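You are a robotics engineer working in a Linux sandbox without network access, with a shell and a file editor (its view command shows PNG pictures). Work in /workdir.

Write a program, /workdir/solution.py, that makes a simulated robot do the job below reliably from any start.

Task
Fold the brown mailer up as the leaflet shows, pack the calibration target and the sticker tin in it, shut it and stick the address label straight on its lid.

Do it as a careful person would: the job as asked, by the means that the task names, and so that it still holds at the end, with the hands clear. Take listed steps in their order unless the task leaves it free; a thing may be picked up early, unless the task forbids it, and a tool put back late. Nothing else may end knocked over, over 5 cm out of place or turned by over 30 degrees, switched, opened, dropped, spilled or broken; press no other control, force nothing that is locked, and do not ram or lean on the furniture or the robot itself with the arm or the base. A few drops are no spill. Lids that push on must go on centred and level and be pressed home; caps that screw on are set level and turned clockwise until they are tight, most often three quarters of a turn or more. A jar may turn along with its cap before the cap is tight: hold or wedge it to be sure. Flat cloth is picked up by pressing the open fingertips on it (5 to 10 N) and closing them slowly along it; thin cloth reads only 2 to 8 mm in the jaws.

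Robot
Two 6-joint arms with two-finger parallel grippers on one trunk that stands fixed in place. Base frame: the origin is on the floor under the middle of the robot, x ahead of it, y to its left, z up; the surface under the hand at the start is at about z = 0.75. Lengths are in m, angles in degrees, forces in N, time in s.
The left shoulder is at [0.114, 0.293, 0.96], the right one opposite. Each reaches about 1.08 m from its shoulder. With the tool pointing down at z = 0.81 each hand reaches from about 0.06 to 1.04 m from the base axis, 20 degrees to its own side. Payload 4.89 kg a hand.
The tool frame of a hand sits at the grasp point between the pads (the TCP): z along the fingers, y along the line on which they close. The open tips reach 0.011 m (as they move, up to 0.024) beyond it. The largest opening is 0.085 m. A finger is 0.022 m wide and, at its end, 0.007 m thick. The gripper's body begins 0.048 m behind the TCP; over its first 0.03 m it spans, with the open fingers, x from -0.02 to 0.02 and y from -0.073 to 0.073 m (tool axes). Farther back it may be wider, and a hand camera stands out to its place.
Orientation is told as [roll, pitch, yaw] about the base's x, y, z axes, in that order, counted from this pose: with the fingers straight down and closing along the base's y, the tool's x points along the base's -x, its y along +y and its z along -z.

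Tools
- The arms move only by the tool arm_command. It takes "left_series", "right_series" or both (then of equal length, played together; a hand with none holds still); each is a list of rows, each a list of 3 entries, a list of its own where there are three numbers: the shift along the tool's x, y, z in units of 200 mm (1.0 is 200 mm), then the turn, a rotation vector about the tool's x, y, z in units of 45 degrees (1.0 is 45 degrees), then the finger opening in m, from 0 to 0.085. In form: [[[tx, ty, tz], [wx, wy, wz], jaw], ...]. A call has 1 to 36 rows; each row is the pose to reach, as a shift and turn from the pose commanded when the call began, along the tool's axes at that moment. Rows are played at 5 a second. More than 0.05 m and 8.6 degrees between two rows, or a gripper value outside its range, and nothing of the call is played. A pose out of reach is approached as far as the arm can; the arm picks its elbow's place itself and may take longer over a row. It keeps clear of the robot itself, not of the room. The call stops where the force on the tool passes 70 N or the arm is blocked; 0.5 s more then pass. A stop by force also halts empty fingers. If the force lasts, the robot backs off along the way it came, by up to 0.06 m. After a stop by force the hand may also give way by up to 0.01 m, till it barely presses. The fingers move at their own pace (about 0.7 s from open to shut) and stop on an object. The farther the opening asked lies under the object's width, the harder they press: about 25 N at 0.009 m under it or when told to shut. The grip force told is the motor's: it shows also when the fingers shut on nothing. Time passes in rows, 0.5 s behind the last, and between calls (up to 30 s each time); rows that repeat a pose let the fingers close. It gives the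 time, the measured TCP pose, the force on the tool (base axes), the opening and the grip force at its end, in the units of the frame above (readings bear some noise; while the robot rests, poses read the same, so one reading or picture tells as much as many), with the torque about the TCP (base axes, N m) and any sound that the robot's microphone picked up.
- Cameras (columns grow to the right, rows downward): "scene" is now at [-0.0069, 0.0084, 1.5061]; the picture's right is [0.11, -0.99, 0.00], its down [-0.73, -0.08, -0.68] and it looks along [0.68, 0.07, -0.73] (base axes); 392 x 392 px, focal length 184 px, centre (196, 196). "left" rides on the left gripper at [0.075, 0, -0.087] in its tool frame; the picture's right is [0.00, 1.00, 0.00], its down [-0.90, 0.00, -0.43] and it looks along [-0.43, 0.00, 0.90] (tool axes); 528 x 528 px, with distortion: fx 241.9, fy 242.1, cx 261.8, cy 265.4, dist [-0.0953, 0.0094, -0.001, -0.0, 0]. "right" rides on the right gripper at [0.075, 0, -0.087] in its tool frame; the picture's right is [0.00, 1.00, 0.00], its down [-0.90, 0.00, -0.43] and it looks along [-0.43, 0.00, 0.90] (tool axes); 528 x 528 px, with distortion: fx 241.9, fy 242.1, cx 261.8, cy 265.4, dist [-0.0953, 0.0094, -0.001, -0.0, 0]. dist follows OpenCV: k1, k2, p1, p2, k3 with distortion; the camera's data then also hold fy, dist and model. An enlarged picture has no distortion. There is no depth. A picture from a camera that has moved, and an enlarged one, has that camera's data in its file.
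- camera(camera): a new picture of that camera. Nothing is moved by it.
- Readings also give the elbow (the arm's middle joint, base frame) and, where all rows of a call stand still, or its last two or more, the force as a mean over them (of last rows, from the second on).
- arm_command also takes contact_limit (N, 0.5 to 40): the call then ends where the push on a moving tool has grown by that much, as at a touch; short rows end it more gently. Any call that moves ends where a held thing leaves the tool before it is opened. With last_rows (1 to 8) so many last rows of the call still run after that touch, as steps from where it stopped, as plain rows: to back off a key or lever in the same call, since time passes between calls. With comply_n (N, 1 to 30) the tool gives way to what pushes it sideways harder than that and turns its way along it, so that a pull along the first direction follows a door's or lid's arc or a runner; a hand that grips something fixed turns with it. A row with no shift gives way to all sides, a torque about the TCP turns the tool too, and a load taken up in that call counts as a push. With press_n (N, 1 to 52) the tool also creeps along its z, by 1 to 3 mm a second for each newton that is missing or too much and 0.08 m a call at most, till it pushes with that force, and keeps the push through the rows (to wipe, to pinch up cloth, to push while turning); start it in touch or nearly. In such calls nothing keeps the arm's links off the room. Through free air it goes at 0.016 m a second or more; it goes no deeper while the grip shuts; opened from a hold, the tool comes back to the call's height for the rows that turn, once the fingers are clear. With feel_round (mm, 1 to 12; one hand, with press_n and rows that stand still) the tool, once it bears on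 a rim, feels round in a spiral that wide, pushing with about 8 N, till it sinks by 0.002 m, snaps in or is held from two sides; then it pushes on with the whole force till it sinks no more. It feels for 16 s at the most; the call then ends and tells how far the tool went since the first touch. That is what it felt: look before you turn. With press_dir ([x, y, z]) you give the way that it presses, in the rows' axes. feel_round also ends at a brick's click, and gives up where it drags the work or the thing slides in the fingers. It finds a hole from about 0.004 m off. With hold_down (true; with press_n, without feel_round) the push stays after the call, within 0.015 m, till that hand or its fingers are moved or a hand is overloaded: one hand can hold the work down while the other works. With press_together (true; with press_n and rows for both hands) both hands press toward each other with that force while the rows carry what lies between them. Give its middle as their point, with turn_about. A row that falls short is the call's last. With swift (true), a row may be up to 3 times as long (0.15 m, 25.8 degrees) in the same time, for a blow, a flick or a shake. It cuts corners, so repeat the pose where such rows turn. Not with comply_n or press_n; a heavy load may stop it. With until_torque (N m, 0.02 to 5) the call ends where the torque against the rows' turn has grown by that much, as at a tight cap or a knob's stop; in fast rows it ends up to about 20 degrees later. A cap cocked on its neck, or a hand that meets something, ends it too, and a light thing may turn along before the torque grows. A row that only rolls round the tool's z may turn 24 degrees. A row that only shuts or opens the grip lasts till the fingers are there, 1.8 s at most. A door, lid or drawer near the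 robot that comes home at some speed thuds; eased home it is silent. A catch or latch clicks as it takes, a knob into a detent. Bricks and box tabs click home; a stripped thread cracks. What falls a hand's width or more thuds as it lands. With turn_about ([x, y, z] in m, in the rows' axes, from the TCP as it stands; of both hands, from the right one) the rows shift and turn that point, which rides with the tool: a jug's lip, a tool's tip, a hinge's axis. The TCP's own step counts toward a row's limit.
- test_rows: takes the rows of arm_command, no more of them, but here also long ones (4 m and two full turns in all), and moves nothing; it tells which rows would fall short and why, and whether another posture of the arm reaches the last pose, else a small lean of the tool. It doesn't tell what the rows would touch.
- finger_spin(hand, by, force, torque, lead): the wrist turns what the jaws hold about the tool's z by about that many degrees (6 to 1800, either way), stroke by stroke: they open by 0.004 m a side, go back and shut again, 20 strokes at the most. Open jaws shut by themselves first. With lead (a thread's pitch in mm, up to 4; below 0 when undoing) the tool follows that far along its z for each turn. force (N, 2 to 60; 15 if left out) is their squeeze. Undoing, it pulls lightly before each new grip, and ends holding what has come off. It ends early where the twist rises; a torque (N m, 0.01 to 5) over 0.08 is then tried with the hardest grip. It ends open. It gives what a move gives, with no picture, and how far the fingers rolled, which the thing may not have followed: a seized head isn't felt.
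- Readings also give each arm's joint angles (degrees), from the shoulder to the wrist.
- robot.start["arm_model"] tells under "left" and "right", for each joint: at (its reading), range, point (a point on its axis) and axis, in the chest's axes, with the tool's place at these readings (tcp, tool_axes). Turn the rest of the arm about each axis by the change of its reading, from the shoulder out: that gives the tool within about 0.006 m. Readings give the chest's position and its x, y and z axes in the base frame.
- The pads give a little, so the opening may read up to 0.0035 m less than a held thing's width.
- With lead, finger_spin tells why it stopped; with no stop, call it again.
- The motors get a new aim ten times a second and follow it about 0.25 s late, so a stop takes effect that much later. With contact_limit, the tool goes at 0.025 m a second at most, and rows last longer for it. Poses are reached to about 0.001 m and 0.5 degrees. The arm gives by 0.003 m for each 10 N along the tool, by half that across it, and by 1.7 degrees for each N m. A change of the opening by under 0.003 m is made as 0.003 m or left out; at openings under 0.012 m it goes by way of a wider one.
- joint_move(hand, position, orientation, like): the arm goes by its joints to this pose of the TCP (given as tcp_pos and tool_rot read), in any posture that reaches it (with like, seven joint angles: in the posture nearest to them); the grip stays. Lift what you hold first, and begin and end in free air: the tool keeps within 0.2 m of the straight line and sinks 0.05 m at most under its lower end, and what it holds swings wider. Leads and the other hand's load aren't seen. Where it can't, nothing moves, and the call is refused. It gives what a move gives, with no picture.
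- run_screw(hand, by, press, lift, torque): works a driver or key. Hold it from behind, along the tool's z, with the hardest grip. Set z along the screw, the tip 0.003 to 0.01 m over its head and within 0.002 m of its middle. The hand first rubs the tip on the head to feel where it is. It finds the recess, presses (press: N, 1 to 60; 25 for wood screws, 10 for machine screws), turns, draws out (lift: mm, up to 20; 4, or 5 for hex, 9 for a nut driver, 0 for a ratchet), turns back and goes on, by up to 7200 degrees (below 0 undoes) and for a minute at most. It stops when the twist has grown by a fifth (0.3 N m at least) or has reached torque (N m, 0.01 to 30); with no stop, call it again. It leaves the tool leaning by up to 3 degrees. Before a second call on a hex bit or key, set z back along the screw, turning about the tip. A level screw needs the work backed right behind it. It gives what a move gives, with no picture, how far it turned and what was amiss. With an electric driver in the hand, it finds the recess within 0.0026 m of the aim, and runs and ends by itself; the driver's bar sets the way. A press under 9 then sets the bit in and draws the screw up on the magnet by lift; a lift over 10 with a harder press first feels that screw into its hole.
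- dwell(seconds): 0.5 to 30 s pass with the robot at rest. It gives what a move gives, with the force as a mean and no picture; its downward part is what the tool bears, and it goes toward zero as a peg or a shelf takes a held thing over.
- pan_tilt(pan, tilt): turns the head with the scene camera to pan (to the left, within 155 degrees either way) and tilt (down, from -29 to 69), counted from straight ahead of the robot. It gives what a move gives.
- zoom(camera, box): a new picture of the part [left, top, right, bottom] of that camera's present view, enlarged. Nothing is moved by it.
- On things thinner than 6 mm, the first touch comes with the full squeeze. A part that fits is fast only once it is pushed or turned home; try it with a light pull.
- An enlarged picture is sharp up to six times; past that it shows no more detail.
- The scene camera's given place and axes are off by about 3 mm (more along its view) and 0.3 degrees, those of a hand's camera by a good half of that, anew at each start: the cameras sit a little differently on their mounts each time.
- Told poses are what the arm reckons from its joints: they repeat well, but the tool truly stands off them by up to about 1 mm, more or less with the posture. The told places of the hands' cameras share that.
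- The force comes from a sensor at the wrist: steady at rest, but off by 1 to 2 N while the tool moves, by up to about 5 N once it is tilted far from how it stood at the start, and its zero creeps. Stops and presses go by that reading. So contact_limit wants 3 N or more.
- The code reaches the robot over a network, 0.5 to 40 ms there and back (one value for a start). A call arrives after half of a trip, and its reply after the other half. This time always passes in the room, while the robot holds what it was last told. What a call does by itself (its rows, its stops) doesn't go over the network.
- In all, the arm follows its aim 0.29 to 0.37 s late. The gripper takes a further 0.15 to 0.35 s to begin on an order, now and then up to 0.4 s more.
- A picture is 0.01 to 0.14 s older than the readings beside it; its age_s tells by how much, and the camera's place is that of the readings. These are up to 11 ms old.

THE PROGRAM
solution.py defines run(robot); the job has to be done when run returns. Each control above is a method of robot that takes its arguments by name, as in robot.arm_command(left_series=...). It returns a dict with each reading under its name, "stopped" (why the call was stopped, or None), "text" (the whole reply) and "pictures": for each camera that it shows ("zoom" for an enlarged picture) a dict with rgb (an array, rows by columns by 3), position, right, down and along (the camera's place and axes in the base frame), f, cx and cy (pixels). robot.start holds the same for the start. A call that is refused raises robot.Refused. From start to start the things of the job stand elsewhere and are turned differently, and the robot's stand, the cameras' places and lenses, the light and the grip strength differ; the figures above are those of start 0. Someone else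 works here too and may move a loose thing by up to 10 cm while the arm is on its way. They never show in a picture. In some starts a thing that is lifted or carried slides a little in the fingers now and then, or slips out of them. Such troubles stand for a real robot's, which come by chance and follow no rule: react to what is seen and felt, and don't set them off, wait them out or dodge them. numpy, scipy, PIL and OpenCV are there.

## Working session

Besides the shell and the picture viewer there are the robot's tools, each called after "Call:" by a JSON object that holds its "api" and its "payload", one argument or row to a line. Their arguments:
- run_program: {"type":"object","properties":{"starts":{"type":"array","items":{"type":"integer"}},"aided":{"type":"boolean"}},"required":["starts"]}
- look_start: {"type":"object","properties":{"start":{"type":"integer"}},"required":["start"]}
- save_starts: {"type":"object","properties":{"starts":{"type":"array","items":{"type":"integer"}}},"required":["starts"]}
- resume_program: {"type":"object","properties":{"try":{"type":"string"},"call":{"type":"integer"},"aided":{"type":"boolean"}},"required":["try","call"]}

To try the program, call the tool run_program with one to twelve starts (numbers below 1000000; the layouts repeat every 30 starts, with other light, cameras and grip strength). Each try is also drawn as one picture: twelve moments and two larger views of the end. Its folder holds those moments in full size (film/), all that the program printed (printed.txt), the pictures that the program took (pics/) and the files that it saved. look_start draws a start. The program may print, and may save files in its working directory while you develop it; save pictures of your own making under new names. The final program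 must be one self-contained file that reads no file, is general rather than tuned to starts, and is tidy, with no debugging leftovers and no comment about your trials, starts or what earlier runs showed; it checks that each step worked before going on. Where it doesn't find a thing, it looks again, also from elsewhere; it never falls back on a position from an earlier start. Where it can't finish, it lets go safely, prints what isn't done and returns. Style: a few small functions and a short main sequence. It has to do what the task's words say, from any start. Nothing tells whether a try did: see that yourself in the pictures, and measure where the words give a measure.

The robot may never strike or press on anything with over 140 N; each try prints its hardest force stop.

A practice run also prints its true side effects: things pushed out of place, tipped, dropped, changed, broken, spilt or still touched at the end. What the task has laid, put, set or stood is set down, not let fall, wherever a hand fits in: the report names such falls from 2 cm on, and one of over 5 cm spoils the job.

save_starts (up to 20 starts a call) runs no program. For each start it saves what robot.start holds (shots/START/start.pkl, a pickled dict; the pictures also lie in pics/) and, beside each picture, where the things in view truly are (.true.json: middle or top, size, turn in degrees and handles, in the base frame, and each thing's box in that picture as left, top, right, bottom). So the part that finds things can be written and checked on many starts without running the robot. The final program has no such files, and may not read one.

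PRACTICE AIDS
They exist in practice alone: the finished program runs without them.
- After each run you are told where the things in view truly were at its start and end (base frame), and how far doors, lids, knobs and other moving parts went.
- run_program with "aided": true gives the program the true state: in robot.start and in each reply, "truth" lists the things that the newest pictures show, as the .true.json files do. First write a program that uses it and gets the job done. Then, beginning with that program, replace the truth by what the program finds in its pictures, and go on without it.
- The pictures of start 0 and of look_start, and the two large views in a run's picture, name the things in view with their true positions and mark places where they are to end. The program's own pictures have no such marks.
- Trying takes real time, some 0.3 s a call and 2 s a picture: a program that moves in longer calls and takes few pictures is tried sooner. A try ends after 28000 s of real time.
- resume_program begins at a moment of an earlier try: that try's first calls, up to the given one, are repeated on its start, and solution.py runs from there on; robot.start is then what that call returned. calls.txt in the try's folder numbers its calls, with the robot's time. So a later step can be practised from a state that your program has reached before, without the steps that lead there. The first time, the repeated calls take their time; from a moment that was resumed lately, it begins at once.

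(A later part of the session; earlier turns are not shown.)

View /tmp/end.png

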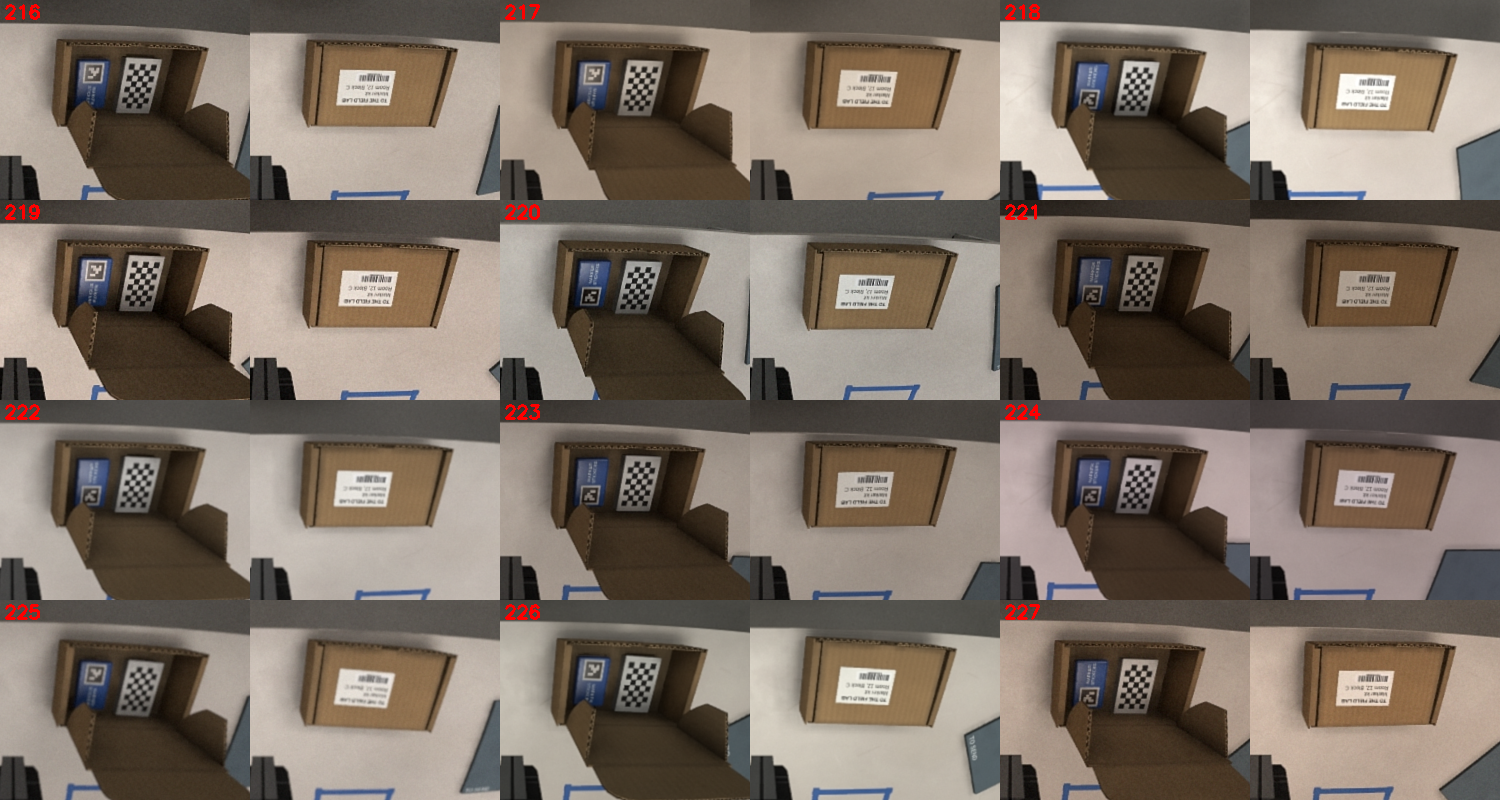

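Call:
{"api": "run_program", "payload": {
  "starts": [228,229,230,231,232,233,234,235,236,237,238,239]
}}

```text
start 228: the program ran to its end; ended at 577 s after 309 calls; force stops 0; side effects: none; picture: runs/076_start228/film.png
truly, at the start (base frame, m): brown mailer middle [0.744, 0.084, 0.751], turned -59.0 degrees; calibration target middle [0.661, 0.41, 0.766], turned -108.0 degrees; brown mailer inside top [0.748, 0.086, 0.753], turned -59.0 degrees; sticker tin middle [0.74, 0.377, 0.766], turned -120.0 degrees; address label middle [0.687, -0.222, 0.825], turned -76.0 degrees; kitting board middle [0.696, 0.395, 0.754], turned -113.0 degrees; brown mailer left inner wall middle [0.651, 0.239, 0.751], turned to -0.0 degrees (shut 90.0, open 0.0); brown mailer right front ear middle [0.732, -0.049, 0.751], turned to -0.0 degrees (shut 90.0, open 0.0); brown mailer front wall middle [0.676, 0.043, 0.751], turned to 0.0 degrees (shut 90.0, open 0.0); label feeder middle [0.746, -0.207, 0.787], turned -76.0 degrees; brown mailer left wall top middle [0.667, 0.212, 0.751], turned to -0.0 degrees (shut 90.0, open 0.0); brown mailer left outer wall middle [0.684, 0.185, 0.751], turned to -0.0 degrees (shut 90.0, open 0.0); brown mailer left front ear middle [0.621, 0.135, 0.751], turned to -0.0 degrees (shut 90.0, open 0.0); brown mailer right outer wall middle [0.805, -0.016, 0.751], turned to -0.0 degrees (shut 90.0, open 0.0); brown mailer right wall top middle [0.822, -0.044, 0.751], turned to -0.0 degrees (shut 90.0, open 0.0); brown mailer right inner wall middle [0.838, -0.071, 0.751], turned to -0.0 degrees (shut 90.0, open 0.0)
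truly, at the end (base frame, m): address label middle [0.61, 0.063, 0.809], turned -90.0 degrees; brown mailer right wall top middle [0.61, -0.002, 0.81], turned to 89.9 degrees (shut 90.0, open 0.0); brown mailer left wall top middle [0.609, 0.169, 0.81], turned to 89.4 degrees (shut 90.0, open 0.0); brown mailer right lid wing middle [0.611, 0.009, 0.786], turned to 98.1 degrees (shut 90.0, open 0.0); brown mailer right outer wall middle [0.61, -0.005, 0.781], turned to 89.5 degrees (shut 90.0, open 0.0); brown mailer left lid wing middle [0.61, 0.158, 0.786], turned to 95.9 degrees (shut 90.0, open 0.0); brown mailer right inner wall middle [0.61, 0.002, 0.781], turned to 89.4 degrees (shut 90.0, open 0.0); brown mailer left outer wall middle [0.609, 0.172, 0.781], turned to 89.5 degrees (shut 90.0, open 0.0); brown mailer left inner wall middle [0.609, 0.165, 0.781], turned to 89.9 degrees (shut 90.0, open 0.0); brown mailer lid middle [0.61, 0.083, 0.807], turned to 91.5 degrees (shut 90.0, open 0.0); brown mailer front wall middle [0.557, 0.083, 0.78], turned to 89.3 degrees (shut 90.0, open 0.0); brown mailer back wall middle [0.66, 0.084, 0.781], turned to 91.2 degrees (shut 90.0, open 0.0); brown mailer tuck flap middle [0.56, 0.083, 0.779], turned to 88.0 degrees (shut 90.0, open 0.0); label feeder middle [0.746, -0.207, 0.787], turned -76.0 degrees; kitting board middle [0.696, 0.395, 0.754], turned -113.0 degrees
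truly, parts that move: brown mailer left inner wall turns from 90 (shut) to 0 (open) degrees: -0 at the start, -0 to 110.1 on the way, 89.9 at the end; brown mailer right front ear turns from 90 (shut) to 0 (open) degrees: -0 at the start, -14 to 114 on the way, 89.4 at the end; brown mailer front wall turns from 90 (shut) to 0 (open) degrees: 0 at the start, -2 to 141.5 on the way, 89.3 at the end; brown mailer left wall top turns from 90 (shut) to 0 (open) degrees: -0 at the start, -0 to 98.2 on the way, 89.4 at the end; brown mailer left outer wall turns from 90 (shut) to 0 (open) degrees: -0 at the start, -0 to 90.4 on the way, 89.5 at the end; brown mailer left front ear turns from 90 (shut) to 0 (open) degrees: -0 at the start, -14 to 111.5 on the way, 89.4 at the end; brown mailer right outer wall turns from 90 (shut) to 0 (open) degrees: -0 at the start, -0.1 to 90.4 on the way, 89.5 at the end; brown mailer right wall top turns from 90 (shut) to 0 (open) degrees: -0 at the start, -1.1 to 96.1 on the way, 89.9 at the end
The mailer is folded, packed, shut and labelled.

start 229: the program ran to its end; ended at 576 s after 304 calls; force stops 0; side effects: none; picture: runs/076_start229/film.png
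truly, at the start (base frame, m): brown mailer middle [0.67, 0.088, 0.751], turned -61.0 degrees; calibration target middle [0.809, 0.395, 0.766], turned 86.0 degrees; brown mailer inside top [0.673, 0.09, 0.753], turned -61.0 degrees; sticker tin middle [0.724, 0.408, 0.766], turned 74.0 degrees; address label middle [0.652, -0.252, 0.825], turned -118.0 degrees; brown mailer right front ear middle [0.654, -0.044, 0.751], turned to -0.0 degrees (shut 90.0, open 0.0); brown mailer left inner wall middle [0.581, 0.246, 0.751], turned to -0.0 degrees (shut 90.0, open 0.0); brown mailer front wall middle [0.6, 0.049, 0.751], turned to 0.0 degrees (shut 90.0, open 0.0); brown mailer left wall top middle [0.596, 0.219, 0.751], turned to -0.0 degrees (shut 90.0, open 0.0); brown mailer right outer wall middle [0.728, -0.014, 0.751], turned to -0.0 degrees (shut 90.0, open 0.0); brown mailer right wall top middle [0.744, -0.042, 0.751], turned to -0.0 degrees (shut 90.0, open 0.0); brown mailer left outer wall middle [0.612, 0.191, 0.751], turned to -0.0 degrees (shut 90.0, open 0.0); brown mailer right inner wall middle [0.759, -0.07, 0.751], turned to -0.0 degrees (shut 90.0, open 0.0); brown mailer left front ear middle [0.548, 0.143, 0.751], turned to -0.0 degrees (shut 90.0, open 0.0); label feeder middle [0.705, -0.281, 0.787], turned -118.0 degrees; brown mailer left back ear middle [0.686, 0.221, 0.751], turned to 0.0 degrees (shut 90.0, open 0.0)
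truly, at the end (base frame, m): address label middle [0.554, 0.039, 0.809], turned -90.0 degrees; brown mailer right wall top middle [0.552, -0.026, 0.81], turned to 85.6 degrees (shut 90.0, open 0.0); brown mailer left wall top middle [0.552, 0.145, 0.81], turned to 89.3 degrees (shut 90.0, open 0.0); brown mailer right lid wing middle [0.554, -0.016, 0.786], turned to 95.1 degrees (shut 90.0, open 0.0); brown mailer right outer wall middle [0.552, -0.029, 0.781], turned to 89.5 degrees (shut 90.0, open 0.0); brown mailer right inner wall middle [0.552, -0.022, 0.782], turned to 93.7 degrees (shut 90.0, open 0.0); brown mailer left lid wing middle [0.553, 0.134, 0.786], turned to 96.2 degrees (shut 90.0, open 0.0); brown mailer left outer wall middle [0.552, 0.148, 0.781], turned to 89.5 degrees (shut 90.0, open 0.0); brown mailer left inner wall middle [0.552, 0.141, 0.781], turned to 90.0 degrees (shut 90.0, open 0.0); brown mailer lid middle [0.553, 0.06, 0.807], turned to 91.5 degrees (shut 90.0, open 0.0); brown mailer back wall middle [0.603, 0.06, 0.781], turned to 91.2 degrees (shut 90.0, open 0.0); brown mailer front wall middle [0.5, 0.059, 0.78], turned to 89.3 degrees (shut 90.0, open 0.0); brown mailer tuck flap middle [0.503, 0.059, 0.779], turned to 88.0 degrees (shut 90.0, open 0.0); label feeder middle [0.705, -0.281, 0.787], turned -118.0 degrees; kitting board middle [0.771, 0.4, 0.754], turned 81.0 degrees
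truly, parts that move: brown mailer right front ear turns from 90 (shut) to 0 (open) degrees: -0 at the start, -9.5 to 113.2 on the way, 89.4 at the end; brown mailer left inner wall turns from 90 (shut) to 0 (open) degrees: -0 at the start, -0 to 109.1 on the way, 90 at the end; brown mailer front wall turns from 90 (shut) to 0 (open) degrees: 0 at the start, 0 to 139.4 on the way, 89.3 at the end; brown mailer left wall top turns from 90 (shut) to 0 (open) degrees: -0 at the start, -0 to 98.2 on the way, 89.3 at the end; brown mailer right outer wall turns from 90 (shut) to 0 (open) degrees: -0 at the start, -0 to 90.4 on the way, 89.5 at the end; brown mailer right wall top turns from 90 (shut) to 0 (open) degrees: -0 at the start, -0.9 to 96.9 on the way, 85.6 at the end; brown mailer left outer wall turns from 90 (shut) to 0 (open) degrees: -0 at the start, -0 to 90.4 on the way, 89.5 at the end; brown mailer right inner wall turns from 90 (shut) to 0 (open) degrees: -0 at the start, -0 to 109.7 on the way, 93.7 at the end
Backing out because the calibration target has left the fingers.
The mailer is folded, packed, shut and labelled.

start 230: the program ran to its end; ended at 538 s after 282 calls; force stops 0; side effects: none; picture: runs/076_start230/film.png
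truly, at the start (base frame, m): brown mailer middle [0.64, 0.104, 0.751], turned -103.0 degrees; calibration target middle [0.723, 0.415, 0.766], turned -34.0 degrees; brown mailer inside top [0.644, 0.103, 0.753], turned -103.0 degrees; sticker tin middle [0.777, 0.481, 0.766], turned -46.0 degrees; address label middle [0.679, -0.253, 0.825], turned -61.0 degrees; brown mailer right wall top middle [0.607, -0.042, 0.751], turned to -0.0 degrees (shut 90.0, open 0.0); brown mailer right inner wall middle [0.6, -0.073, 0.751], turned to -0.0 degrees (shut 90.0, open 0.0); brown mailer right front ear middle [0.539, 0.017, 0.751], turned to -0.0 degrees (shut 90.0, open 0.0); brown mailer right outer wall middle [0.614, -0.011, 0.751], turned to -0.0 degrees (shut 90.0, open 0.0); brown mailer right back ear middle [0.693, -0.018, 0.751], turned to 0.0 degrees (shut 90.0, open 0.0); brown mailer front wall middle [0.562, 0.122, 0.751], turned to 0.0 degrees (shut 90.0, open 0.0); brown mailer back wall middle [0.719, 0.086, 0.751], turned to -0.0 degrees (shut 90.0, open 0.0); brown mailer right lid wing middle [0.774, -0.027, 0.751], turned to 0.0 degrees (shut 90.0, open 0.0); label feeder middle [0.733, -0.223, 0.787], turned -61.0 degrees; kitting board middle [0.747, 0.444, 0.754], turned -39.0 degrees; brown mailer left inner wall middle [0.681, 0.281, 0.751], turned to -0.0 degrees (shut 90.0, open 0.0)
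truly, at the end (base frame, m): address label middle [0.554, 0.042, 0.809], turned -90.0 degrees; brown mailer right wall top middle [0.554, -0.023, 0.81], turned to 87.5 degrees (shut 90.0, open 0.0); brown mailer left wall top middle [0.554, 0.147, 0.81], turned to 87.0 degrees (shut 90.0, open 0.0); brown mailer right lid wing middle [0.555, -0.013, 0.786], turned to 95.2 degrees (shut 90.0, open 0.0); brown mailer left lid wing middle [0.555, 0.136, 0.786], turned to 96.9 degrees (shut 90.0, open 0.0); brown mailer right outer wall middle [0.554, -0.027, 0.781], turned to 89.5 degrees (shut 90.0, open 0.0); brown mailer left outer wall middle [0.554, 0.151, 0.781], turned to 89.5 degrees (shut 90.0, open 0.0); brown mailer right inner wall middle [0.554, -0.019, 0.782], turned to 91.8 degrees (shut 90.0, open 0.0); brown mailer left inner wall middle [0.554, 0.143, 0.782], turned to 92.3 degrees (shut 90.0, open 0.0); brown mailer lid middle [0.554, 0.062, 0.807], turned to 91.5 degrees (shut 90.0, open 0.0); brown mailer back wall middle [0.605, 0.062, 0.781], turned to 91.1 degrees (shut 90.0, open 0.0); brown mailer front wall middle [0.502, 0.062, 0.78], turned to 89.3 degrees (shut 90.0, open 0.0); brown mailer tuck flap middle [0.505, 0.062, 0.779], turned to 88.0 degrees (shut 90.0, open 0.0); label feeder middle [0.733, -0.223, 0.787], turned -61.0 degrees; kitting board middle [0.747, 0.444, 0.754], turned -39.0 degrees
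truly, parts that move: brown mailer right wall top turns from 90 (shut) to 0 (open) degrees: -0 at the start, -1 to 96.7 on the way, 87.5 at the end; brown mailer right inner wall turns from 90 (shut) to 0 (open) degrees: -0 at the start, -0 to 109.9 on the way, 91.8 at the end; brown mailer right front ear turns from 90 (shut) to 0 (open) degrees: -0 at the start, -9.6 to 112.7 on the way, 89.4 at the end; brown mailer right outer wall turns from 90 (shut) to 0 (open) degrees: -0 at the start, -0 to 90.4 on the way, 89.5 at the end; brown mailer right back ear turns from 90 (shut) to 0 (open) degrees: 0 at the start, -31 to 116.1 on the way, 89.5 at the end; brown mailer front wall turns from 90 (shut) to 0 (open) degrees: 0 at the start, -0.2 to 139.4 on the way, 89.3 at the end; brown mailer back wall turns from 90 (shut) to 0 (open) degrees: -0 at the start, -0 to 149.2 on the way, 91.1 at the end; brown mailer right lid wing turns from 90 (shut) to 0 (open) degrees: 0 at the start, 0 to 166.7 on the way, 95.2 at the end
The mailer is folded, packed, shut and labelled.

start 231: the program ran to its end; ended at 558 s after 298 calls; force stops 0; side effects: none; picture: runs/076_start231/film.png
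truly, at the start (base frame, m): brown mailer middle [0.676, 0.043, 0.751], turned -95.0 degrees; calibration target middle [0.644, 0.442, 0.766], turned -166.0 degrees; brown mailer inside top [0.68, 0.043, 0.753], turned -95.0 degrees; sticker tin middle [0.657, 0.357, 0.766], turned -178.0 degrees; address label middle [0.655, -0.251, 0.825], turned -118.0 degrees; brown mailer right inner wall middle [0.659, -0.137, 0.751], turned to -0.0 degrees (shut 90.0, open 0.0); brown mailer right wall top middle [0.662, -0.106, 0.751], turned to -0.0 degrees (shut 90.0, open 0.0); label feeder middle [0.709, -0.28, 0.787], turned -118.0 degrees; brown mailer right outer wall middle [0.665, -0.074, 0.751], turned to -0.0 degrees (shut 90.0, open 0.0); brown mailer right front ear middle [0.587, -0.056, 0.751], turned to -0.0 degrees (shut 90.0, open 0.0); kitting board middle [0.65, 0.405, 0.754], turned -171.0 degrees; brown mailer right back ear middle [0.744, -0.071, 0.751], turned to 0.0 degrees (shut 90.0, open 0.0); brown mailer left inner wall middle [0.693, 0.224, 0.751], turned to -0.0 degrees (shut 90.0, open 0.0); brown mailer front wall middle [0.596, 0.051, 0.751], turned to 0.0 degrees (shut 90.0, open 0.0); brown mailer left wall top middle [0.69, 0.193, 0.751], turned to -0.0 degrees (shut 90.0, open 0.0); brown mailer right lid wing middle [0.826, -0.069, 0.751], turned to 0.0 degrees (shut 90.0, open 0.0)
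truly, at the end (base frame, m): address label middle [0.555, 0.039, 0.809], turned -91.0 degrees; brown mailer right wall top middle [0.554, -0.026, 0.81], turned to 89.0 degrees (shut 90.0, open 0.0); brown mailer left wall top middle [0.557, 0.145, 0.81], turned to 89.5 degrees (shut 90.0, open 0.0); brown mailer right lid wing middle [0.556, -0.015, 0.786], turned to 96.3 degrees (shut 90.0, open 0.0); brown mailer right outer wall middle [0.554, -0.029, 0.781], turned to 89.5 degrees (shut 90.0, open 0.0); brown mailer right inner wall middle [0.555, -0.022, 0.781], turned to 90.3 degrees (shut 90.0, open 0.0); brown mailer left lid wing middle [0.558, 0.135, 0.786], turned to 95.3 degrees (shut 90.0, open 0.0); brown mailer left outer wall middle [0.557, 0.148, 0.781], turned to 89.5 degrees (shut 90.0, open 0.0); brown mailer left inner wall middle [0.557, 0.141, 0.781], turned to 89.8 degrees (shut 90.0, open 0.0); brown mailer lid middle [0.556, 0.06, 0.807], turned to 91.5 degrees (shut 90.0, open 0.0); brown mailer back wall middle [0.607, 0.059, 0.781], turned to 91.2 degrees (shut 90.0, open 0.0); brown mailer front wall middle [0.504, 0.06, 0.78], turned to 89.3 degrees (shut 90.0, open 0.0); brown mailer tuck flap middle [0.507, 0.06, 0.779], turned to 88.0 degrees (shut 90.0, open 0.0); label feeder middle [0.709, -0.28, 0.787], turned -118.0 degrees; kitting board middle [0.65, 0.405, 0.754], turned -171.0 degrees
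truly, parts that move: brown mailer right inner wall turns from 90 (shut) to 0 (open) degrees: -0 at the start, -0 to 101.6 on the way, 90.3 at the end; brown mailer right wall top turns from 90 (shut) to 0 (open) degrees: -0 at the start, -0.8 to 96.6 on the way, 89 at the end; brown mailer right outer wall turns from 90 (shut) to 0 (open) degrees: -0 at the start, -0 to 90.4 on the way, 89.5 at the end; brown mailer right front ear turns from 90 (shut) to 0 (open) degrees: -0 at the start, -12.7 to 115.9 on the way, 89.4 at the end; brown mailer right back ear turns from 90 (shut) to 0 (open) degrees: 0 at the start, -31.7 to 119 on the way, 89.4 at the end; brown mailer left inner wall turns from 90 (shut) to 0 (open) degrees: -0 at the start, -0 to 100.3 on the way, 89.8 at the end; brown mailer front wall turns from 90 (shut) to 0 (open) degrees: 0 at the start, -1.6 to 140.9 on the way, 89.3 at the end; brown mailer left wall top turns from 90 (shut) to 0 (open) degrees: -0 at the start, -0 to 98.2 on the way, 89.5 at the end
The mailer is folded, packed, shut and labelled.

start 232: the program ran to its end; ended at 549 s after 296 calls; force stops 0; side effects: none; picture: runs/076_start232/film.png
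truly, at the start (base frame, m): brown mailer middle [0.689, 0.046, 0.751], turned -119.0 degrees; calibration target middle [0.751, 0.39, 0.766], turned 151.0 degrees; brown mailer inside top [0.692, 0.044, 0.753], turned -119.0 degrees; sticker tin middle [0.703, 0.318, 0.766], turned 139.0 degrees; address label middle [0.635, -0.291, 0.825], turned -97.0 degrees; brown mailer right inner wall middle [0.602, -0.113, 0.751], turned to -0.0 degrees (shut 90.0, open 0.0); brown mailer right wall top middle [0.617, -0.086, 0.751], turned to -0.0 degrees (shut 90.0, open 0.0); brown mailer right outer wall middle [0.633, -0.057, 0.751], turned to -0.0 degrees (shut 90.0, open 0.0); brown mailer right front ear middle [0.568, -0.011, 0.751], turned to -0.0 degrees (shut 90.0, open 0.0); label feeder middle [0.696, -0.299, 0.787], turned -97.0 degrees; brown mailer right back ear middle [0.707, -0.086, 0.751], turned to 0.0 degrees (shut 90.0, open 0.0); kitting board middle [0.73, 0.358, 0.754], turned 146.0 degrees; brown mailer right lid wing middle [0.782, -0.116, 0.751], turned to 0.0 degrees (shut 90.0, open 0.0); brown mailer front wall middle [0.618, 0.084, 0.751], turned to 0.0 degrees (shut 90.0, open 0.0); brown mailer back wall middle [0.76, 0.008, 0.751], turned to -0.0 degrees (shut 90.0, open 0.0); brown mailer left front ear middle [0.671, 0.178, 0.751], turned to -0.0 degrees (shut 90.0, open 0.0)
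truly, at the end (base frame, m): address label middle [0.553, 0.04, 0.809], turned -91.0 degrees; brown mailer right wall top middle [0.553, -0.025, 0.81], turned to 90.2 degrees (shut 90.0, open 0.0); brown mailer left wall top middle [0.556, 0.146, 0.81], turned to 88.8 degrees (shut 90.0, open 0.0); brown mailer right lid wing middle [0.554, -0.014, 0.786], turned to 97.4 degrees (shut 90.0, open 0.0); brown mailer right outer wall middle [0.553, -0.028, 0.781], turned to 89.5 degrees (shut 90.0, open 0.0); brown mailer left lid wing middle [0.557, 0.136, 0.786], turned to 94.7 degrees (shut 90.0, open 0.0); brown mailer right inner wall middle [0.553, -0.021, 0.781], turned to 89.1 degrees (shut 90.0, open 0.0); brown mailer left outer wall middle [0.557, 0.149, 0.781], turned to 89.5 degrees (shut 90.0, open 0.0); brown mailer left inner wall middle [0.556, 0.142, 0.781], turned to 90.5 degrees (shut 90.0, open 0.0); brown mailer lid middle [0.555, 0.061, 0.807], turned to 91.5 degrees (shut 90.0, open 0.0); brown mailer back wall middle [0.606, 0.06, 0.781], turned to 91.2 degrees (shut 90.0, open 0.0); brown mailer front wall middle [0.503, 0.062, 0.78], turned to 89.3 degrees (shut 90.0, open 0.0); brown mailer tuck flap middle [0.506, 0.062, 0.779], turned to 88.0 degrees (shut 90.0, open 0.0); label feeder middle [0.696, -0.299, 0.787], turned -97.0 degrees; kitting board middle [0.727, 0.359, 0.754], turned 144.0 degrees
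truly, parts that move: brown mailer right inner wall turns from 90 (shut) to 0 (open) degrees: -0 at the start, -0 to 100 on the way, 89.1 at the end; brown mailer right wall top turns from 90 (shut) to 0 (open) degrees: -0 at the start, -0.9 to 97.3 on the way, 90.2 at the end; brown mailer right outer wall turns from 90 (shut) to 0 (open) degrees: -0 at the start, -0 to 90.4 on the way, 89.5 at the end; brown mailer right front ear turns from 90 (shut) to 0 (open) degrees: -0 at the start, -9.9 to 115.5 on the way, 89.4 at the end; brown mailer right back ear turns from 90 (shut) to 0 (open) degrees: 0 at the start, -30.3 to 117.9 on the way, 89.4 at the end; brown mailer right lid wing turns from 90 (shut) to 0 (open) degrees: 0 at the start, 0 to 170.4 on the way, 97.4 at the end; brown mailer front wall turns from 90 (shut) to 0 (open) degrees: 0 at the start, 0 to 139.6 on the way, 89.3 at the end; brown mailer back wall turns from 90 (shut) to 0 (open) degrees: -0 at the start, -0 to 149 on the way, 91.2 at the end
The mailer is folded, packed, shut and labelled.

start 233: the program ran to its end; ended at 530 s after 283 calls; force stops 0; side effects: none; picture: runs/076_start233/film.png
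truly, at the start (base frame, m): brown mailer middle [0.628, -0.014, 0.751], turned -63.0 degrees; calibration target middle [0.626, 0.365, 0.766], turned 159.0 degrees; brown mailer inside top [0.631, -0.012, 0.753], turned -63.0 degrees; sticker tin middle [0.588, 0.288, 0.766], turned 147.0 degrees; address label middle [0.579, -0.347, 0.825], turned -117.0 degrees; brown mailer right front ear middle [0.607, -0.145, 0.751], turned to -0.0 degrees (shut 90.0, open 0.0); brown mailer front wall middle [0.557, -0.05, 0.751], turned to 0.0 degrees (shut 90.0, open 0.0); kitting board middle [0.609, 0.331, 0.754], turned 154.0 degrees; brown mailer right outer wall middle [0.682, -0.118, 0.751], turned to -0.0 degrees (shut 90.0, open 0.0); brown mailer right wall top middle [0.696, -0.147, 0.751], turned to -0.0 degrees (shut 90.0, open 0.0); brown mailer right inner wall middle [0.711, -0.175, 0.751], turned to -0.0 degrees (shut 90.0, open 0.0); brown mailer left inner wall middle [0.545, 0.148, 0.751], turned to -0.0 degrees (shut 90.0, open 0.0); brown mailer left front ear middle [0.508, 0.046, 0.751], turned to -0.0 degrees (shut 90.0, open 0.0); label feeder middle [0.634, -0.374, 0.787], turned -117.0 degrees; brown mailer left wall top middle [0.559, 0.12, 0.751], turned to -0.0 degrees (shut 90.0, open 0.0); brown mailer right back ear middle [0.747, -0.073, 0.751], turned to 0.0 degrees (shut 90.0, open 0.0)
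truly, at the end (base frame, m): address label middle [0.502, -0.02, 0.809], turned -90.0 degrees; brown mailer right wall top middle [0.504, -0.085, 0.81], turned to 82.4 degrees (shut 90.0, open 0.0); brown mailer left wall top middle [0.501, 0.086, 0.809], turned to 92.8 degrees (shut 90.0, open 0.0); brown mailer right lid wing middle [0.505, -0.075, 0.786], turned to 94.8 degrees (shut 90.0, open 0.0); brown mailer left lid wing middle [0.502, 0.075, 0.786], turned to 96.6 degrees (shut 90.0, open 0.0); brown mailer right outer wall middle [0.504, -0.088, 0.781], turned to 89.6 degrees (shut 90.0, open 0.0); brown mailer right inner wall middle [0.504, -0.081, 0.782], turned to 96.8 degrees (shut 90.0, open 0.0); brown mailer left outer wall middle [0.501, 0.089, 0.781], turned to 89.5 degrees (shut 90.0, open 0.0); brown mailer left inner wall middle [0.501, 0.082, 0.781], turned to 86.5 degrees (shut 90.0, open 0.0); brown mailer lid middle [0.503, 0.001, 0.807], turned to 91.5 degrees (shut 90.0, open 0.0); brown mailer front wall middle [0.45, 0.0, 0.78], turned to 89.3 degrees (shut 90.0, open 0.0); brown mailer tuck flap middle [0.453, 0.0, 0.779], turned to 88.0 degrees (shut 90.0, open 0.0); brown mailer back wall middle [0.553, 0.001, 0.781], turned to 91.1 degrees (shut 90.0, open 0.0); kitting board middle [0.609, 0.331, 0.754], turned 154.0 degrees; label feeder middle [0.634, -0.374, 0.787], turned -117.0 degrees
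truly, parts that move: brown mailer right front ear turns from 90 (shut) to 0 (open) degrees: -0 at the start, -10.7 to 114.2 on the way, 89.4 at the end; brown mailer front wall turns from 90 (shut) to 0 (open) degrees: 0 at the start, -1.6 to 139.9 on the way, 89.3 at the end; brown mailer right outer wall turns from 90 (shut) to 0 (open) degrees: -0 at the start, -0 to 90.4 on the way, 89.6 at the end; brown mailer right wall top turns from 90 (shut) to 0 (open) degrees: -0 at the start, -0.8 to 91.7 on the way, 82.4 at the end; brown mailer right inner wall turns from 90 (shut) to 0 (open) degrees: -0 at the start, -0 to 110.2 on the way, 96.8 at the end; brown mailer left inner wall turns from 90 (shut) to 0 (open) degrees: -0 at the start, -0 to 100.3 on the way, 86.5 at the end; brown mailer left front ear turns from 90 (shut) to 0 (open) degrees: -0 at the start, -10.7 to 114.6 on the way, 89.4 at the end; brown mailer left wall top turns from 90 (shut) to 0 (open) degrees: -0 at the start, -0 to 98.2 on the way, 92.8 at the end
The mailer is folded, packed, shut and labelled.

start 234: the program ran to its end; ended at 546 s after 287 calls; force stops 0; side effects: none; picture: runs/076_start234/film.png
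truly, at the start (base frame, m): brown mailer middle [0.625, -0.131, 0.751], turned -126.0 degrees; calibration target middle [0.687, 0.205, 0.766], turned -24.0 degrees; brown mailer inside top [0.628, -0.134, 0.753], turned -126.0 degrees; sticker tin middle [0.728, 0.28, 0.766], turned -36.0 degrees; address label middle [0.615, -0.43, 0.825], turned -117.0 degrees; label feeder middle [0.669, -0.458, 0.787], turned -117.0 degrees; kitting board middle [0.705, 0.238, 0.754], turned -29.0 degrees; brown mailer right lid wing middle [0.698, -0.304, 0.751], turned to 0.0 degrees (shut 90.0, open 0.0); brown mailer right back ear middle [0.627, -0.265, 0.751], turned to 0.0 degrees (shut 90.0, open 0.0); brown mailer lid middle [0.755, -0.224, 0.751], turned to -0.0 degrees (shut 90.0, open 0.0); brown mailer tuck flap middle [0.816, -0.268, 0.751], turned to -0.0 degrees (shut 90.0, open 0.0); brown mailer right wall top middle [0.538, -0.253, 0.751], turned to -0.0 degrees (shut 90.0, open 0.0); brown mailer right inner wall middle [0.52, -0.279, 0.751], turned to -0.0 degrees (shut 90.0, open 0.0); brown mailer back wall middle [0.691, -0.178, 0.751], turned to -0.0 degrees (shut 90.0, open 0.0); brown mailer right outer wall middle [0.557, -0.227, 0.751], turned to -0.0 degrees (shut 90.0, open 0.0); brown mailer left front ear middle [0.624, 0.002, 0.751], turned to -0.0 degrees (shut 90.0, open 0.0)
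truly, at the end (base frame, m): address label middle [0.514, -0.015, 0.809], turned -90.0 degrees; brown mailer right wall top middle [0.514, -0.081, 0.81], turned to 83.8 degrees (shut 90.0, open 0.0); brown mailer left wall top middle [0.517, 0.089, 0.81], turned to 89.2 degrees (shut 90.0, open 0.0); brown mailer right lid wing middle [0.516, -0.071, 0.786], turned to 95.5 degrees (shut 90.0, open 0.0); brown mailer left lid wing middle [0.518, 0.079, 0.786], turned to 95.1 degrees (shut 90.0, open 0.0); brown mailer right outer wall middle [0.514, -0.084, 0.781], turned to 89.5 degrees (shut 90.0, open 0.0); brown mailer left outer wall middle [0.517, 0.093, 0.781], turned to 89.5 degrees (shut 90.0, open 0.0); brown mailer right inner wall middle [0.515, -0.077, 0.782], turned to 95.5 degrees (shut 90.0, open 0.0); brown mailer left inner wall middle [0.516, 0.086, 0.781], turned to 90.1 degrees (shut 90.0, open 0.0); brown mailer lid middle [0.516, 0.004, 0.807], turned to 91.5 degrees (shut 90.0, open 0.0); brown mailer back wall middle [0.566, 0.004, 0.781], turned to 91.2 degrees (shut 90.0, open 0.0); brown mailer front wall middle [0.464, 0.005, 0.78], turned to 89.3 degrees (shut 90.0, open 0.0); brown mailer tuck flap middle [0.467, 0.005, 0.779], turned to 88.0 degrees (shut 90.0, open 0.0); kitting board middle [0.705, 0.238, 0.754], turned -29.0 degrees; label feeder middle [0.669, -0.458, 0.787], turned -117.0 degrees
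truly, parts that move: brown mailer right lid wing turns from 90 (shut) to 0 (open) degrees: 0 at the start, 0 to 167.2 on the way, 95.5 at the end; brown mailer right back ear turns from 90 (shut) to 0 (open) degrees: 0 at the start, -28.4 to 116.4 on the way, 89.5 at the end; brown mailer lid turns from 90 (shut) to 0 (open) degrees: -0 at the start, -0 to 91.5 on the way, 91.5 at the end; brown mailer tuck flap turns from 90 (shut) to 0 (open) degrees: -0 at the start, -12.8 to 104.5 on the way, 88 at the end; brown mailer right wall top turns from 90 (shut) to 0 (open) degrees: -0 at the start, -0.8 to 91.2 on the way, 83.8 at the end; brown mailer right inner wall turns from 90 (shut) to 0 (open) degrees: -0 at the start, -0 to 109.1 on the way, 95.5 at the end; brown mailer back wall turns from 90 (shut) to 0 (open) degrees: -0 at the start, -0 to 148.5 on the way, 91.2 at the end; brown mailer right outer wall turns from 90 (shut) to 0 (open) degrees: -0 at the start, -0 to 90.4 on the way, 89.5 at the end
The mailer is folded, packed, shut and labelled.

start 235: the program ran to its end; ended at 563 s after 293 calls; force stops 0; side effects: none; picture: runs/076_start235/film.png
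truly, at the start (base frame, m): brown mailer middle [0.579, 0.069, 0.751], turned -112.0 degrees; calibration target middle [0.662, 0.443, 0.766], turned -84.0 degrees; brown mailer inside top [0.583, 0.067, 0.753], turned -112.0 degrees; sticker tin middle [0.747, 0.444, 0.766], turned -96.0 degrees; address label middle [0.489, -0.249, 0.825], turned -94.0 degrees; brown mailer right outer wall middle [0.535, -0.04, 0.751], turned to -0.0 degrees (shut 90.0, open 0.0); brown mailer right wall top middle [0.522, -0.07, 0.751], turned to -0.0 degrees (shut 90.0, open 0.0); brown mailer right back ear middle [0.611, -0.061, 0.751], turned to 0.0 degrees (shut 90.0, open 0.0); brown mailer right inner wall middle [0.51, -0.099, 0.751], turned to -0.0 degrees (shut 90.0, open 0.0); brown mailer right front ear middle [0.465, 0.0, 0.751], turned to -0.0 degrees (shut 90.0, open 0.0); label feeder middle [0.55, -0.253, 0.787], turned -94.0 degrees; brown mailer right lid wing middle [0.69, -0.083, 0.751], turned to 0.0 degrees (shut 90.0, open 0.0); brown mailer back wall middle [0.654, 0.038, 0.751], turned to -0.0 degrees (shut 90.0, open 0.0); brown mailer front wall middle [0.505, 0.099, 0.751], turned to 0.0 degrees (shut 90.0, open 0.0); brown mailer lid middle [0.727, 0.008, 0.751], turned to -0.0 degrees (shut 90.0, open 0.0); kitting board middle [0.7, 0.444, 0.754], turned -89.0 degrees
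truly, at the end (base frame, m): address label middle [0.463, 0.077, 0.809], turned -92.0 degrees; brown mailer right wall top middle [0.461, 0.01, 0.81], turned to 86.8 degrees (shut 90.0, open 0.0); brown mailer left wall top middle [0.466, 0.181, 0.81], turned to 89.5 degrees (shut 90.0, open 0.0); brown mailer left lid wing middle [0.467, 0.171, 0.786], turned to 94.7 degrees (shut 90.0, open 0.0); brown mailer right lid wing middle [0.463, 0.021, 0.786], turned to 96.9 degrees (shut 90.0, open 0.0); brown mailer right outer wall middle [0.461, 0.007, 0.781], turned to 89.5 degrees (shut 90.0, open 0.0); brown mailer left outer wall middle [0.466, 0.184, 0.781], turned to 89.5 degrees (shut 90.0, open 0.0); brown mailer right inner wall middle [0.462, 0.014, 0.782], turned to 92.5 degrees (shut 90.0, open 0.0); brown mailer left inner wall middle [0.466, 0.177, 0.781], turned to 89.8 degrees (shut 90.0, open 0.0); brown mailer lid middle [0.464, 0.096, 0.807], turned to 91.5 degrees (shut 90.0, open 0.0); brown mailer back wall middle [0.515, 0.094, 0.781], turned to 91.2 degrees (shut 90.0, open 0.0); brown mailer front wall middle [0.412, 0.097, 0.78], turned to 89.3 degrees (shut 90.0, open 0.0); brown mailer tuck flap middle [0.415, 0.097, 0.779], turned to 88.0 degrees (shut 90.0, open 0.0); label feeder middle [0.55, -0.253, 0.787], turned -94.0 degrees; kitting board middle [0.699, 0.444, 0.754], turned -89.0 degrees
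truly, parts that move: brown mailer right outer wall turns from 90 (shut) to 0 (open) degrees: -0 at the start, -0 to 90.4 on the way, 89.5 at the end; brown mailer right wall top turns from 90 (shut) to 0 (open) degrees: -0 at the start, -0.8 to 93.1 on the way, 86.8 at the end; brown mailer right back ear turns from 90 (shut) to 0 (open) degrees: 0 at the start, -34.1 to 114.3 on the way, 89.5 at the end; brown mailer right inner wall turns from 90 (shut) to 0 (open) degrees: -0 at the start, -0 to 110 on the way, 92.5 at the end; brown mailer right front ear turns from 90 (shut) to 0 (open) degrees: -0 at the start, -11.1 to 113.4 on the way, 89.4 at the end; brown mailer right lid wing turns from 90 (shut) to 0 (open) degrees: 0 at the start, 0 to 169.8 on the way, 96.9 at the end; brown mailer back wall turns from 90 (shut) to 0 (open) degrees: -0 at the start, -0 to 149.9 on the way, 91.2 at the end; brown mailer front wall turns from 90 (shut) to 0 (open) degrees: 0 at the start, -0.1 to 140.1 on the way, 89.3 at the end
The mailer is folded, packed, shut and labelled.

start 236: the program ran to its end; ended at 547 s after 285 calls; force stops 0; side effects: none; picture: runs/076_start236/film.png
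truly, at the start (base frame, m): brown mailer middle [0.641, 0.086, 0.751], turned -78.0 degrees; calibration target middle [0.827, 0.402, 0.766], turned 129.0 degrees; brown mailer inside top [0.645, 0.087, 0.753], turned -78.0 degrees; sticker tin middle [0.755, 0.354, 0.766], turned 117.0 degrees; address label middle [0.606, -0.292, 0.825], turned -93.0 degrees; label feeder middle [0.667, -0.295, 0.787], turned -93.0 degrees; brown mailer left inner wall middle [0.602, 0.263, 0.751], turned to -0.0 degrees (shut 90.0, open 0.0); brown mailer left wall top middle [0.609, 0.232, 0.751], turned to -0.0 degrees (shut 90.0, open 0.0); brown mailer right inner wall middle [0.68, -0.091, 0.751], turned to -0.0 degrees (shut 90.0, open 0.0); brown mailer right wall top middle [0.673, -0.06, 0.751], turned to -0.0 degrees (shut 90.0, open 0.0); brown mailer left outer wall middle [0.616, 0.201, 0.751], turned to -0.0 degrees (shut 90.0, open 0.0); brown mailer right front ear middle [0.587, -0.036, 0.751], turned to -0.0 degrees (shut 90.0, open 0.0); brown mailer right outer wall middle [0.666, -0.029, 0.751], turned to -0.0 degrees (shut 90.0, open 0.0); brown mailer left front ear middle [0.54, 0.174, 0.751], turned to -0.0 degrees (shut 90.0, open 0.0); brown mailer left back ear middle [0.695, 0.208, 0.751], turned to 0.0 degrees (shut 90.0, open 0.0); kitting board middle [0.795, 0.381, 0.754], turned 124.0 degrees
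truly, at the end (base frame, m): address label middle [0.561, 0.04, 0.809], turned -90.0 degrees; brown mailer right wall top middle [0.561, -0.026, 0.81], turned to 86.4 degrees (shut 90.0, open 0.0); brown mailer left wall top middle [0.561, 0.145, 0.81], turned to 88.7 degrees (shut 90.0, open 0.0); brown mailer right lid wing middle [0.563, -0.015, 0.786], turned to 95.6 degrees (shut 90.0, open 0.0); brown mailer right outer wall middle [0.561, -0.029, 0.781], turned to 89.5 degrees (shut 90.0, open 0.0); brown mailer left lid wing middle [0.563, 0.135, 0.786], turned to 94.8 degrees (shut 90.0, open 0.0); brown mailer right inner wall middle [0.561, -0.022, 0.782], turned to 92.9 degrees (shut 90.0, open 0.0); brown mailer left outer wall middle [0.561, 0.148, 0.781], turned to 89.5 degrees (shut 90.0, open 0.0); brown mailer left inner wall middle [0.561, 0.141, 0.781], turned to 90.6 degrees (shut 90.0, open 0.0); brown mailer lid middle [0.562, 0.06, 0.807], turned to 91.5 degrees (shut 90.0, open 0.0); brown mailer back wall middle [0.612, 0.06, 0.781], turned to 91.1 degrees (shut 90.0, open 0.0); brown mailer front wall middle [0.51, 0.06, 0.78], turned to 89.3 degrees (shut 90.0, open 0.0); brown mailer tuck flap middle [0.513, 0.06, 0.779], turned to 88.0 degrees (shut 90.0, open 0.0); label feeder middle [0.667, -0.295, 0.787], turned -93.0 degrees; kitting board middle [0.795, 0.381, 0.754], turned 124.0 degrees
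truly, parts that move: brown mailer left inner wall turns from 90 (shut) to 0 (open) degrees: -0 at the start, -0 to 99.8 on the way, 90.6 at the end; brown mailer left wall top turns from 90 (shut) to 0 (open) degrees: -0 at the start, -0 to 98.2 on the way, 88.7 at the end; brown mailer right inner wall turns from 90 (shut) to 0 (open) degrees: -0 at the start, -0 to 109.3 on the way, 92.9 at the end; brown mailer right wall top turns from 90 (shut) to 0 (open) degrees: -0 at the start, -0.9 to 94.1 on the way, 86.4 at the end; brown mailer left outer wall turns from 90 (shut) to 0 (open) degrees: -0 at the start, -0 to 90.4 on the way, 89.5 at the end; brown mailer right front ear turns from 90 (shut) to 0 (open) degrees: -0 at the start, -17.4 to 115.1 on the way, 89.4 at the end; brown mailer right outer wall turns from 90 (shut) to 0 (open) degrees: -0 at the start, -0 to 90.4 on the way, 89.5 at the end; brown mailer left front ear turns from 90 (shut) to 0 (open) degrees: -0 at the start, -17.4 to 109.7 on the way, 89.4 at the end
The mailer is folded, packed, shut and labelled.

start 237: the program ran to its end; ended at 549 s after 283 calls; force stops 0; side effects: none; picture: runs/076_start237/film.png
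truly, at the start (base frame, m): brown mailer middle [0.697, 0.073, 0.751], turned -9.0 degrees; calibration target middle [0.759, 0.427, 0.766], turned -88.0 degrees; brown mailer inside top [0.698, 0.077, 0.753], turned -9.0 degrees; sticker tin middle [0.845, 0.422, 0.766], turned -100.0 degrees; address label middle [0.62, -0.33, 0.825], turned -53.0 degrees; brown mailer left lid wing middle [0.625, 0.246, 0.751], turned to 0.0 degrees (shut 90.0, open 0.0); brown mailer tuck flap middle [0.733, 0.305, 0.751], turned to -0.0 degrees (shut 90.0, open 0.0); brown mailer left back ear middle [0.603, 0.168, 0.751], turned to 0.0 degrees (shut 90.0, open 0.0); brown mailer lid middle [0.722, 0.231, 0.751], turned to -0.0 degrees (shut 90.0, open 0.0); brown mailer left front ear middle [0.579, 0.012, 0.751], turned to -0.0 degrees (shut 90.0, open 0.0); label feeder middle [0.669, -0.293, 0.787], turned -53.0 degrees; kitting board middle [0.797, 0.425, 0.754], turned -93.0 degrees; brown mailer front wall middle [0.685, -0.006, 0.751], turned to 0.0 degrees (shut 90.0, open 0.0); brown mailer back wall middle [0.71, 0.153, 0.751], turned to -0.0 degrees (shut 90.0, open 0.0); brown mailer left inner wall middle [0.518, 0.101, 0.751], turned to -0.0 degrees (shut 90.0, open 0.0); brown mailer left wall top middle [0.549, 0.096, 0.751], turned to -0.0 degrees (shut 90.0, open 0.0)
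truly, at the end (base frame, m): address label middle [0.554, 0.039, 0.809], turned -91.0 degrees; brown mailer right wall top middle [0.554, -0.024, 0.81], turned to 85.6 degrees (shut 90.0, open 0.0); brown mailer left wall top middle [0.555, 0.147, 0.81], turned to 89.0 degrees (shut 90.0, open 0.0); brown mailer right lid wing middle [0.555, -0.014, 0.786], turned to 93.2 degrees (shut 90.0, open 0.0); brown mailer left lid wing middle [0.556, 0.137, 0.786], turned to 95.3 degrees (shut 90.0, open 0.0); brown mailer right outer wall middle [0.554, -0.027, 0.781], turned to 89.5 degrees (shut 90.0, open 0.0); brown mailer right inner wall middle [0.554, -0.02, 0.782], turned to 93.7 degrees (shut 90.0, open 0.0); brown mailer left outer wall middle [0.555, 0.15, 0.781], turned to 89.5 degrees (shut 90.0, open 0.0); brown mailer left inner wall middle [0.555, 0.143, 0.781], turned to 90.2 degrees (shut 90.0, open 0.0); brown mailer lid middle [0.555, 0.062, 0.807], turned to 91.5 degrees (shut 90.0, open 0.0); brown mailer front wall middle [0.503, 0.062, 0.78], turned to 89.3 degrees (shut 90.0, open 0.0); brown mailer tuck flap middle [0.506, 0.062, 0.779], turned to 88.0 degrees (shut 90.0, open 0.0); brown mailer back wall middle [0.605, 0.062, 0.781], turned to 91.2 degrees (shut 90.0, open 0.0); label feeder middle [0.669, -0.293, 0.787], turned -53.0 degrees; kitting board middle [0.797, 0.425, 0.754], turned -93.0 degrees
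truly, parts that move: brown mailer left lid wing turns from 90 (shut) to 0 (open) degrees: 0 at the start, 0 to 167 on the way, 95.3 at the end; brown mailer tuck flap turns from 90 (shut) to 0 (open) degrees: -0 at the start, -14.3 to 105.4 on the way, 88 at the end; brown mailer left back ear turns from 90 (shut) to 0 (open) degrees: 0 at the start, -28.5 to 117.3 on the way, 89.4 at the end; brown mailer lid turns from 90 (shut) to 0 (open) degrees: -0 at the start, -0 to 91.5 on the way, 91.5 at the end; brown mailer left front ear turns from 90 (shut) to 0 (open) degrees: -0 at the start, -12.3 to 118 on the way, 89.4 at the end; brown mailer front wall turns from 90 (shut) to 0 (open) degrees: 0 at the start, -0.1 to 140.7 on the way, 89.3 at the end; brown mailer back wall turns from 90 (shut) to 0 (open) degrees: -0 at the start, -0 to 148.5 on the way, 91.2 at the end; brown mailer left inner wall turns from 90 (shut) to 0 (open) degrees: -0 at the start, -0.1 to 110.1 on the way, 90.2 at the end
The mailer is folded, packed, shut and labelled.

start 238: the program ran to its end; ended at 551 s after 298 calls; force stops 0; side effects: none; picture: runs/076_start238/film.png
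truly, at the start (base frame, m): brown mailer middle [0.686, -0.006, 0.751], turned -127.0 degrees; calibration target middle [0.678, 0.389, 0.766], turned -165.0 degrees; brown mailer inside top [0.689, -0.008, 0.753], turned -127.0 degrees; sticker tin middle [0.693, 0.304, 0.766], turned -177.0 degrees; address label middle [0.619, -0.349, 0.825], turned -92.0 degrees; kitting board middle [0.685, 0.351, 0.754], turned -170.0 degrees; brown mailer right inner wall middle [0.578, -0.151, 0.751], turned to -0.0 degrees (shut 90.0, open 0.0); brown mailer right wall top middle [0.597, -0.126, 0.751], turned to -0.0 degrees (shut 90.0, open 0.0); brown mailer right outer wall middle [0.616, -0.1, 0.751], turned to -0.0 degrees (shut 90.0, open 0.0); brown mailer right front ear middle [0.559, -0.045, 0.751], turned to -0.0 degrees (shut 90.0, open 0.0); brown mailer left front ear middle [0.687, 0.128, 0.751], turned to -0.0 degrees (shut 90.0, open 0.0); brown mailer right back ear middle [0.685, -0.139, 0.751], turned to 0.0 degrees (shut 90.0, open 0.0); brown mailer front wall middle [0.622, 0.042, 0.751], turned to 0.0 degrees (shut 90.0, open 0.0); label feeder middle [0.68, -0.351, 0.787], turned -92.0 degrees; brown mailer right lid wing middle [0.756, -0.18, 0.751], turned to 0.0 degrees (shut 90.0, open 0.0); brown mailer left wall top middle [0.776, 0.114, 0.751], turned to -0.0 degrees (shut 90.0, open 0.0)
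truly, at the end (base frame, m): address label middle [0.605, -0.018, 0.809], turned -92.0 degrees; brown mailer right wall top middle [0.602, -0.082, 0.81], turned to 88.5 degrees (shut 90.0, open 0.0); brown mailer left wall top middle [0.606, 0.088, 0.81], turned to 87.6 degrees (shut 90.0, open 0.0); brown mailer right lid wing middle [0.603, -0.072, 0.786], turned to 94.4 degrees (shut 90.0, open 0.0); brown mailer left lid wing middle [0.607, 0.079, 0.786], turned to 94.4 degrees (shut 90.0, open 0.0); brown mailer right outer wall middle [0.602, -0.085, 0.781], turned to 89.5 degrees (shut 90.0, open 0.0); brown mailer left outer wall middle [0.606, 0.092, 0.781], turned to 89.5 degrees (shut 90.0, open 0.0); brown mailer right inner wall middle [0.602, -0.078, 0.782], turned to 90.8 degrees (shut 90.0, open 0.0); brown mailer left inner wall middle [0.606, 0.085, 0.782], turned to 91.6 degrees (shut 90.0, open 0.0); brown mailer lid middle [0.604, 0.003, 0.807], turned to 91.5 degrees (shut 90.0, open 0.0); brown mailer back wall middle [0.655, 0.002, 0.781], turned to 91.1 degrees (shut 90.0, open 0.0); brown mailer front wall middle [0.552, 0.004, 0.78], turned to 89.3 degrees (shut 90.0, open 0.0); brown mailer tuck flap middle [0.555, 0.004, 0.779], turned to 88.0 degrees (shut 90.0, open 0.0); label feeder middle [0.68, -0.351, 0.787], turned -92.0 degrees; kitting board middle [0.685, 0.351, 0.754], turned -170.0 degrees
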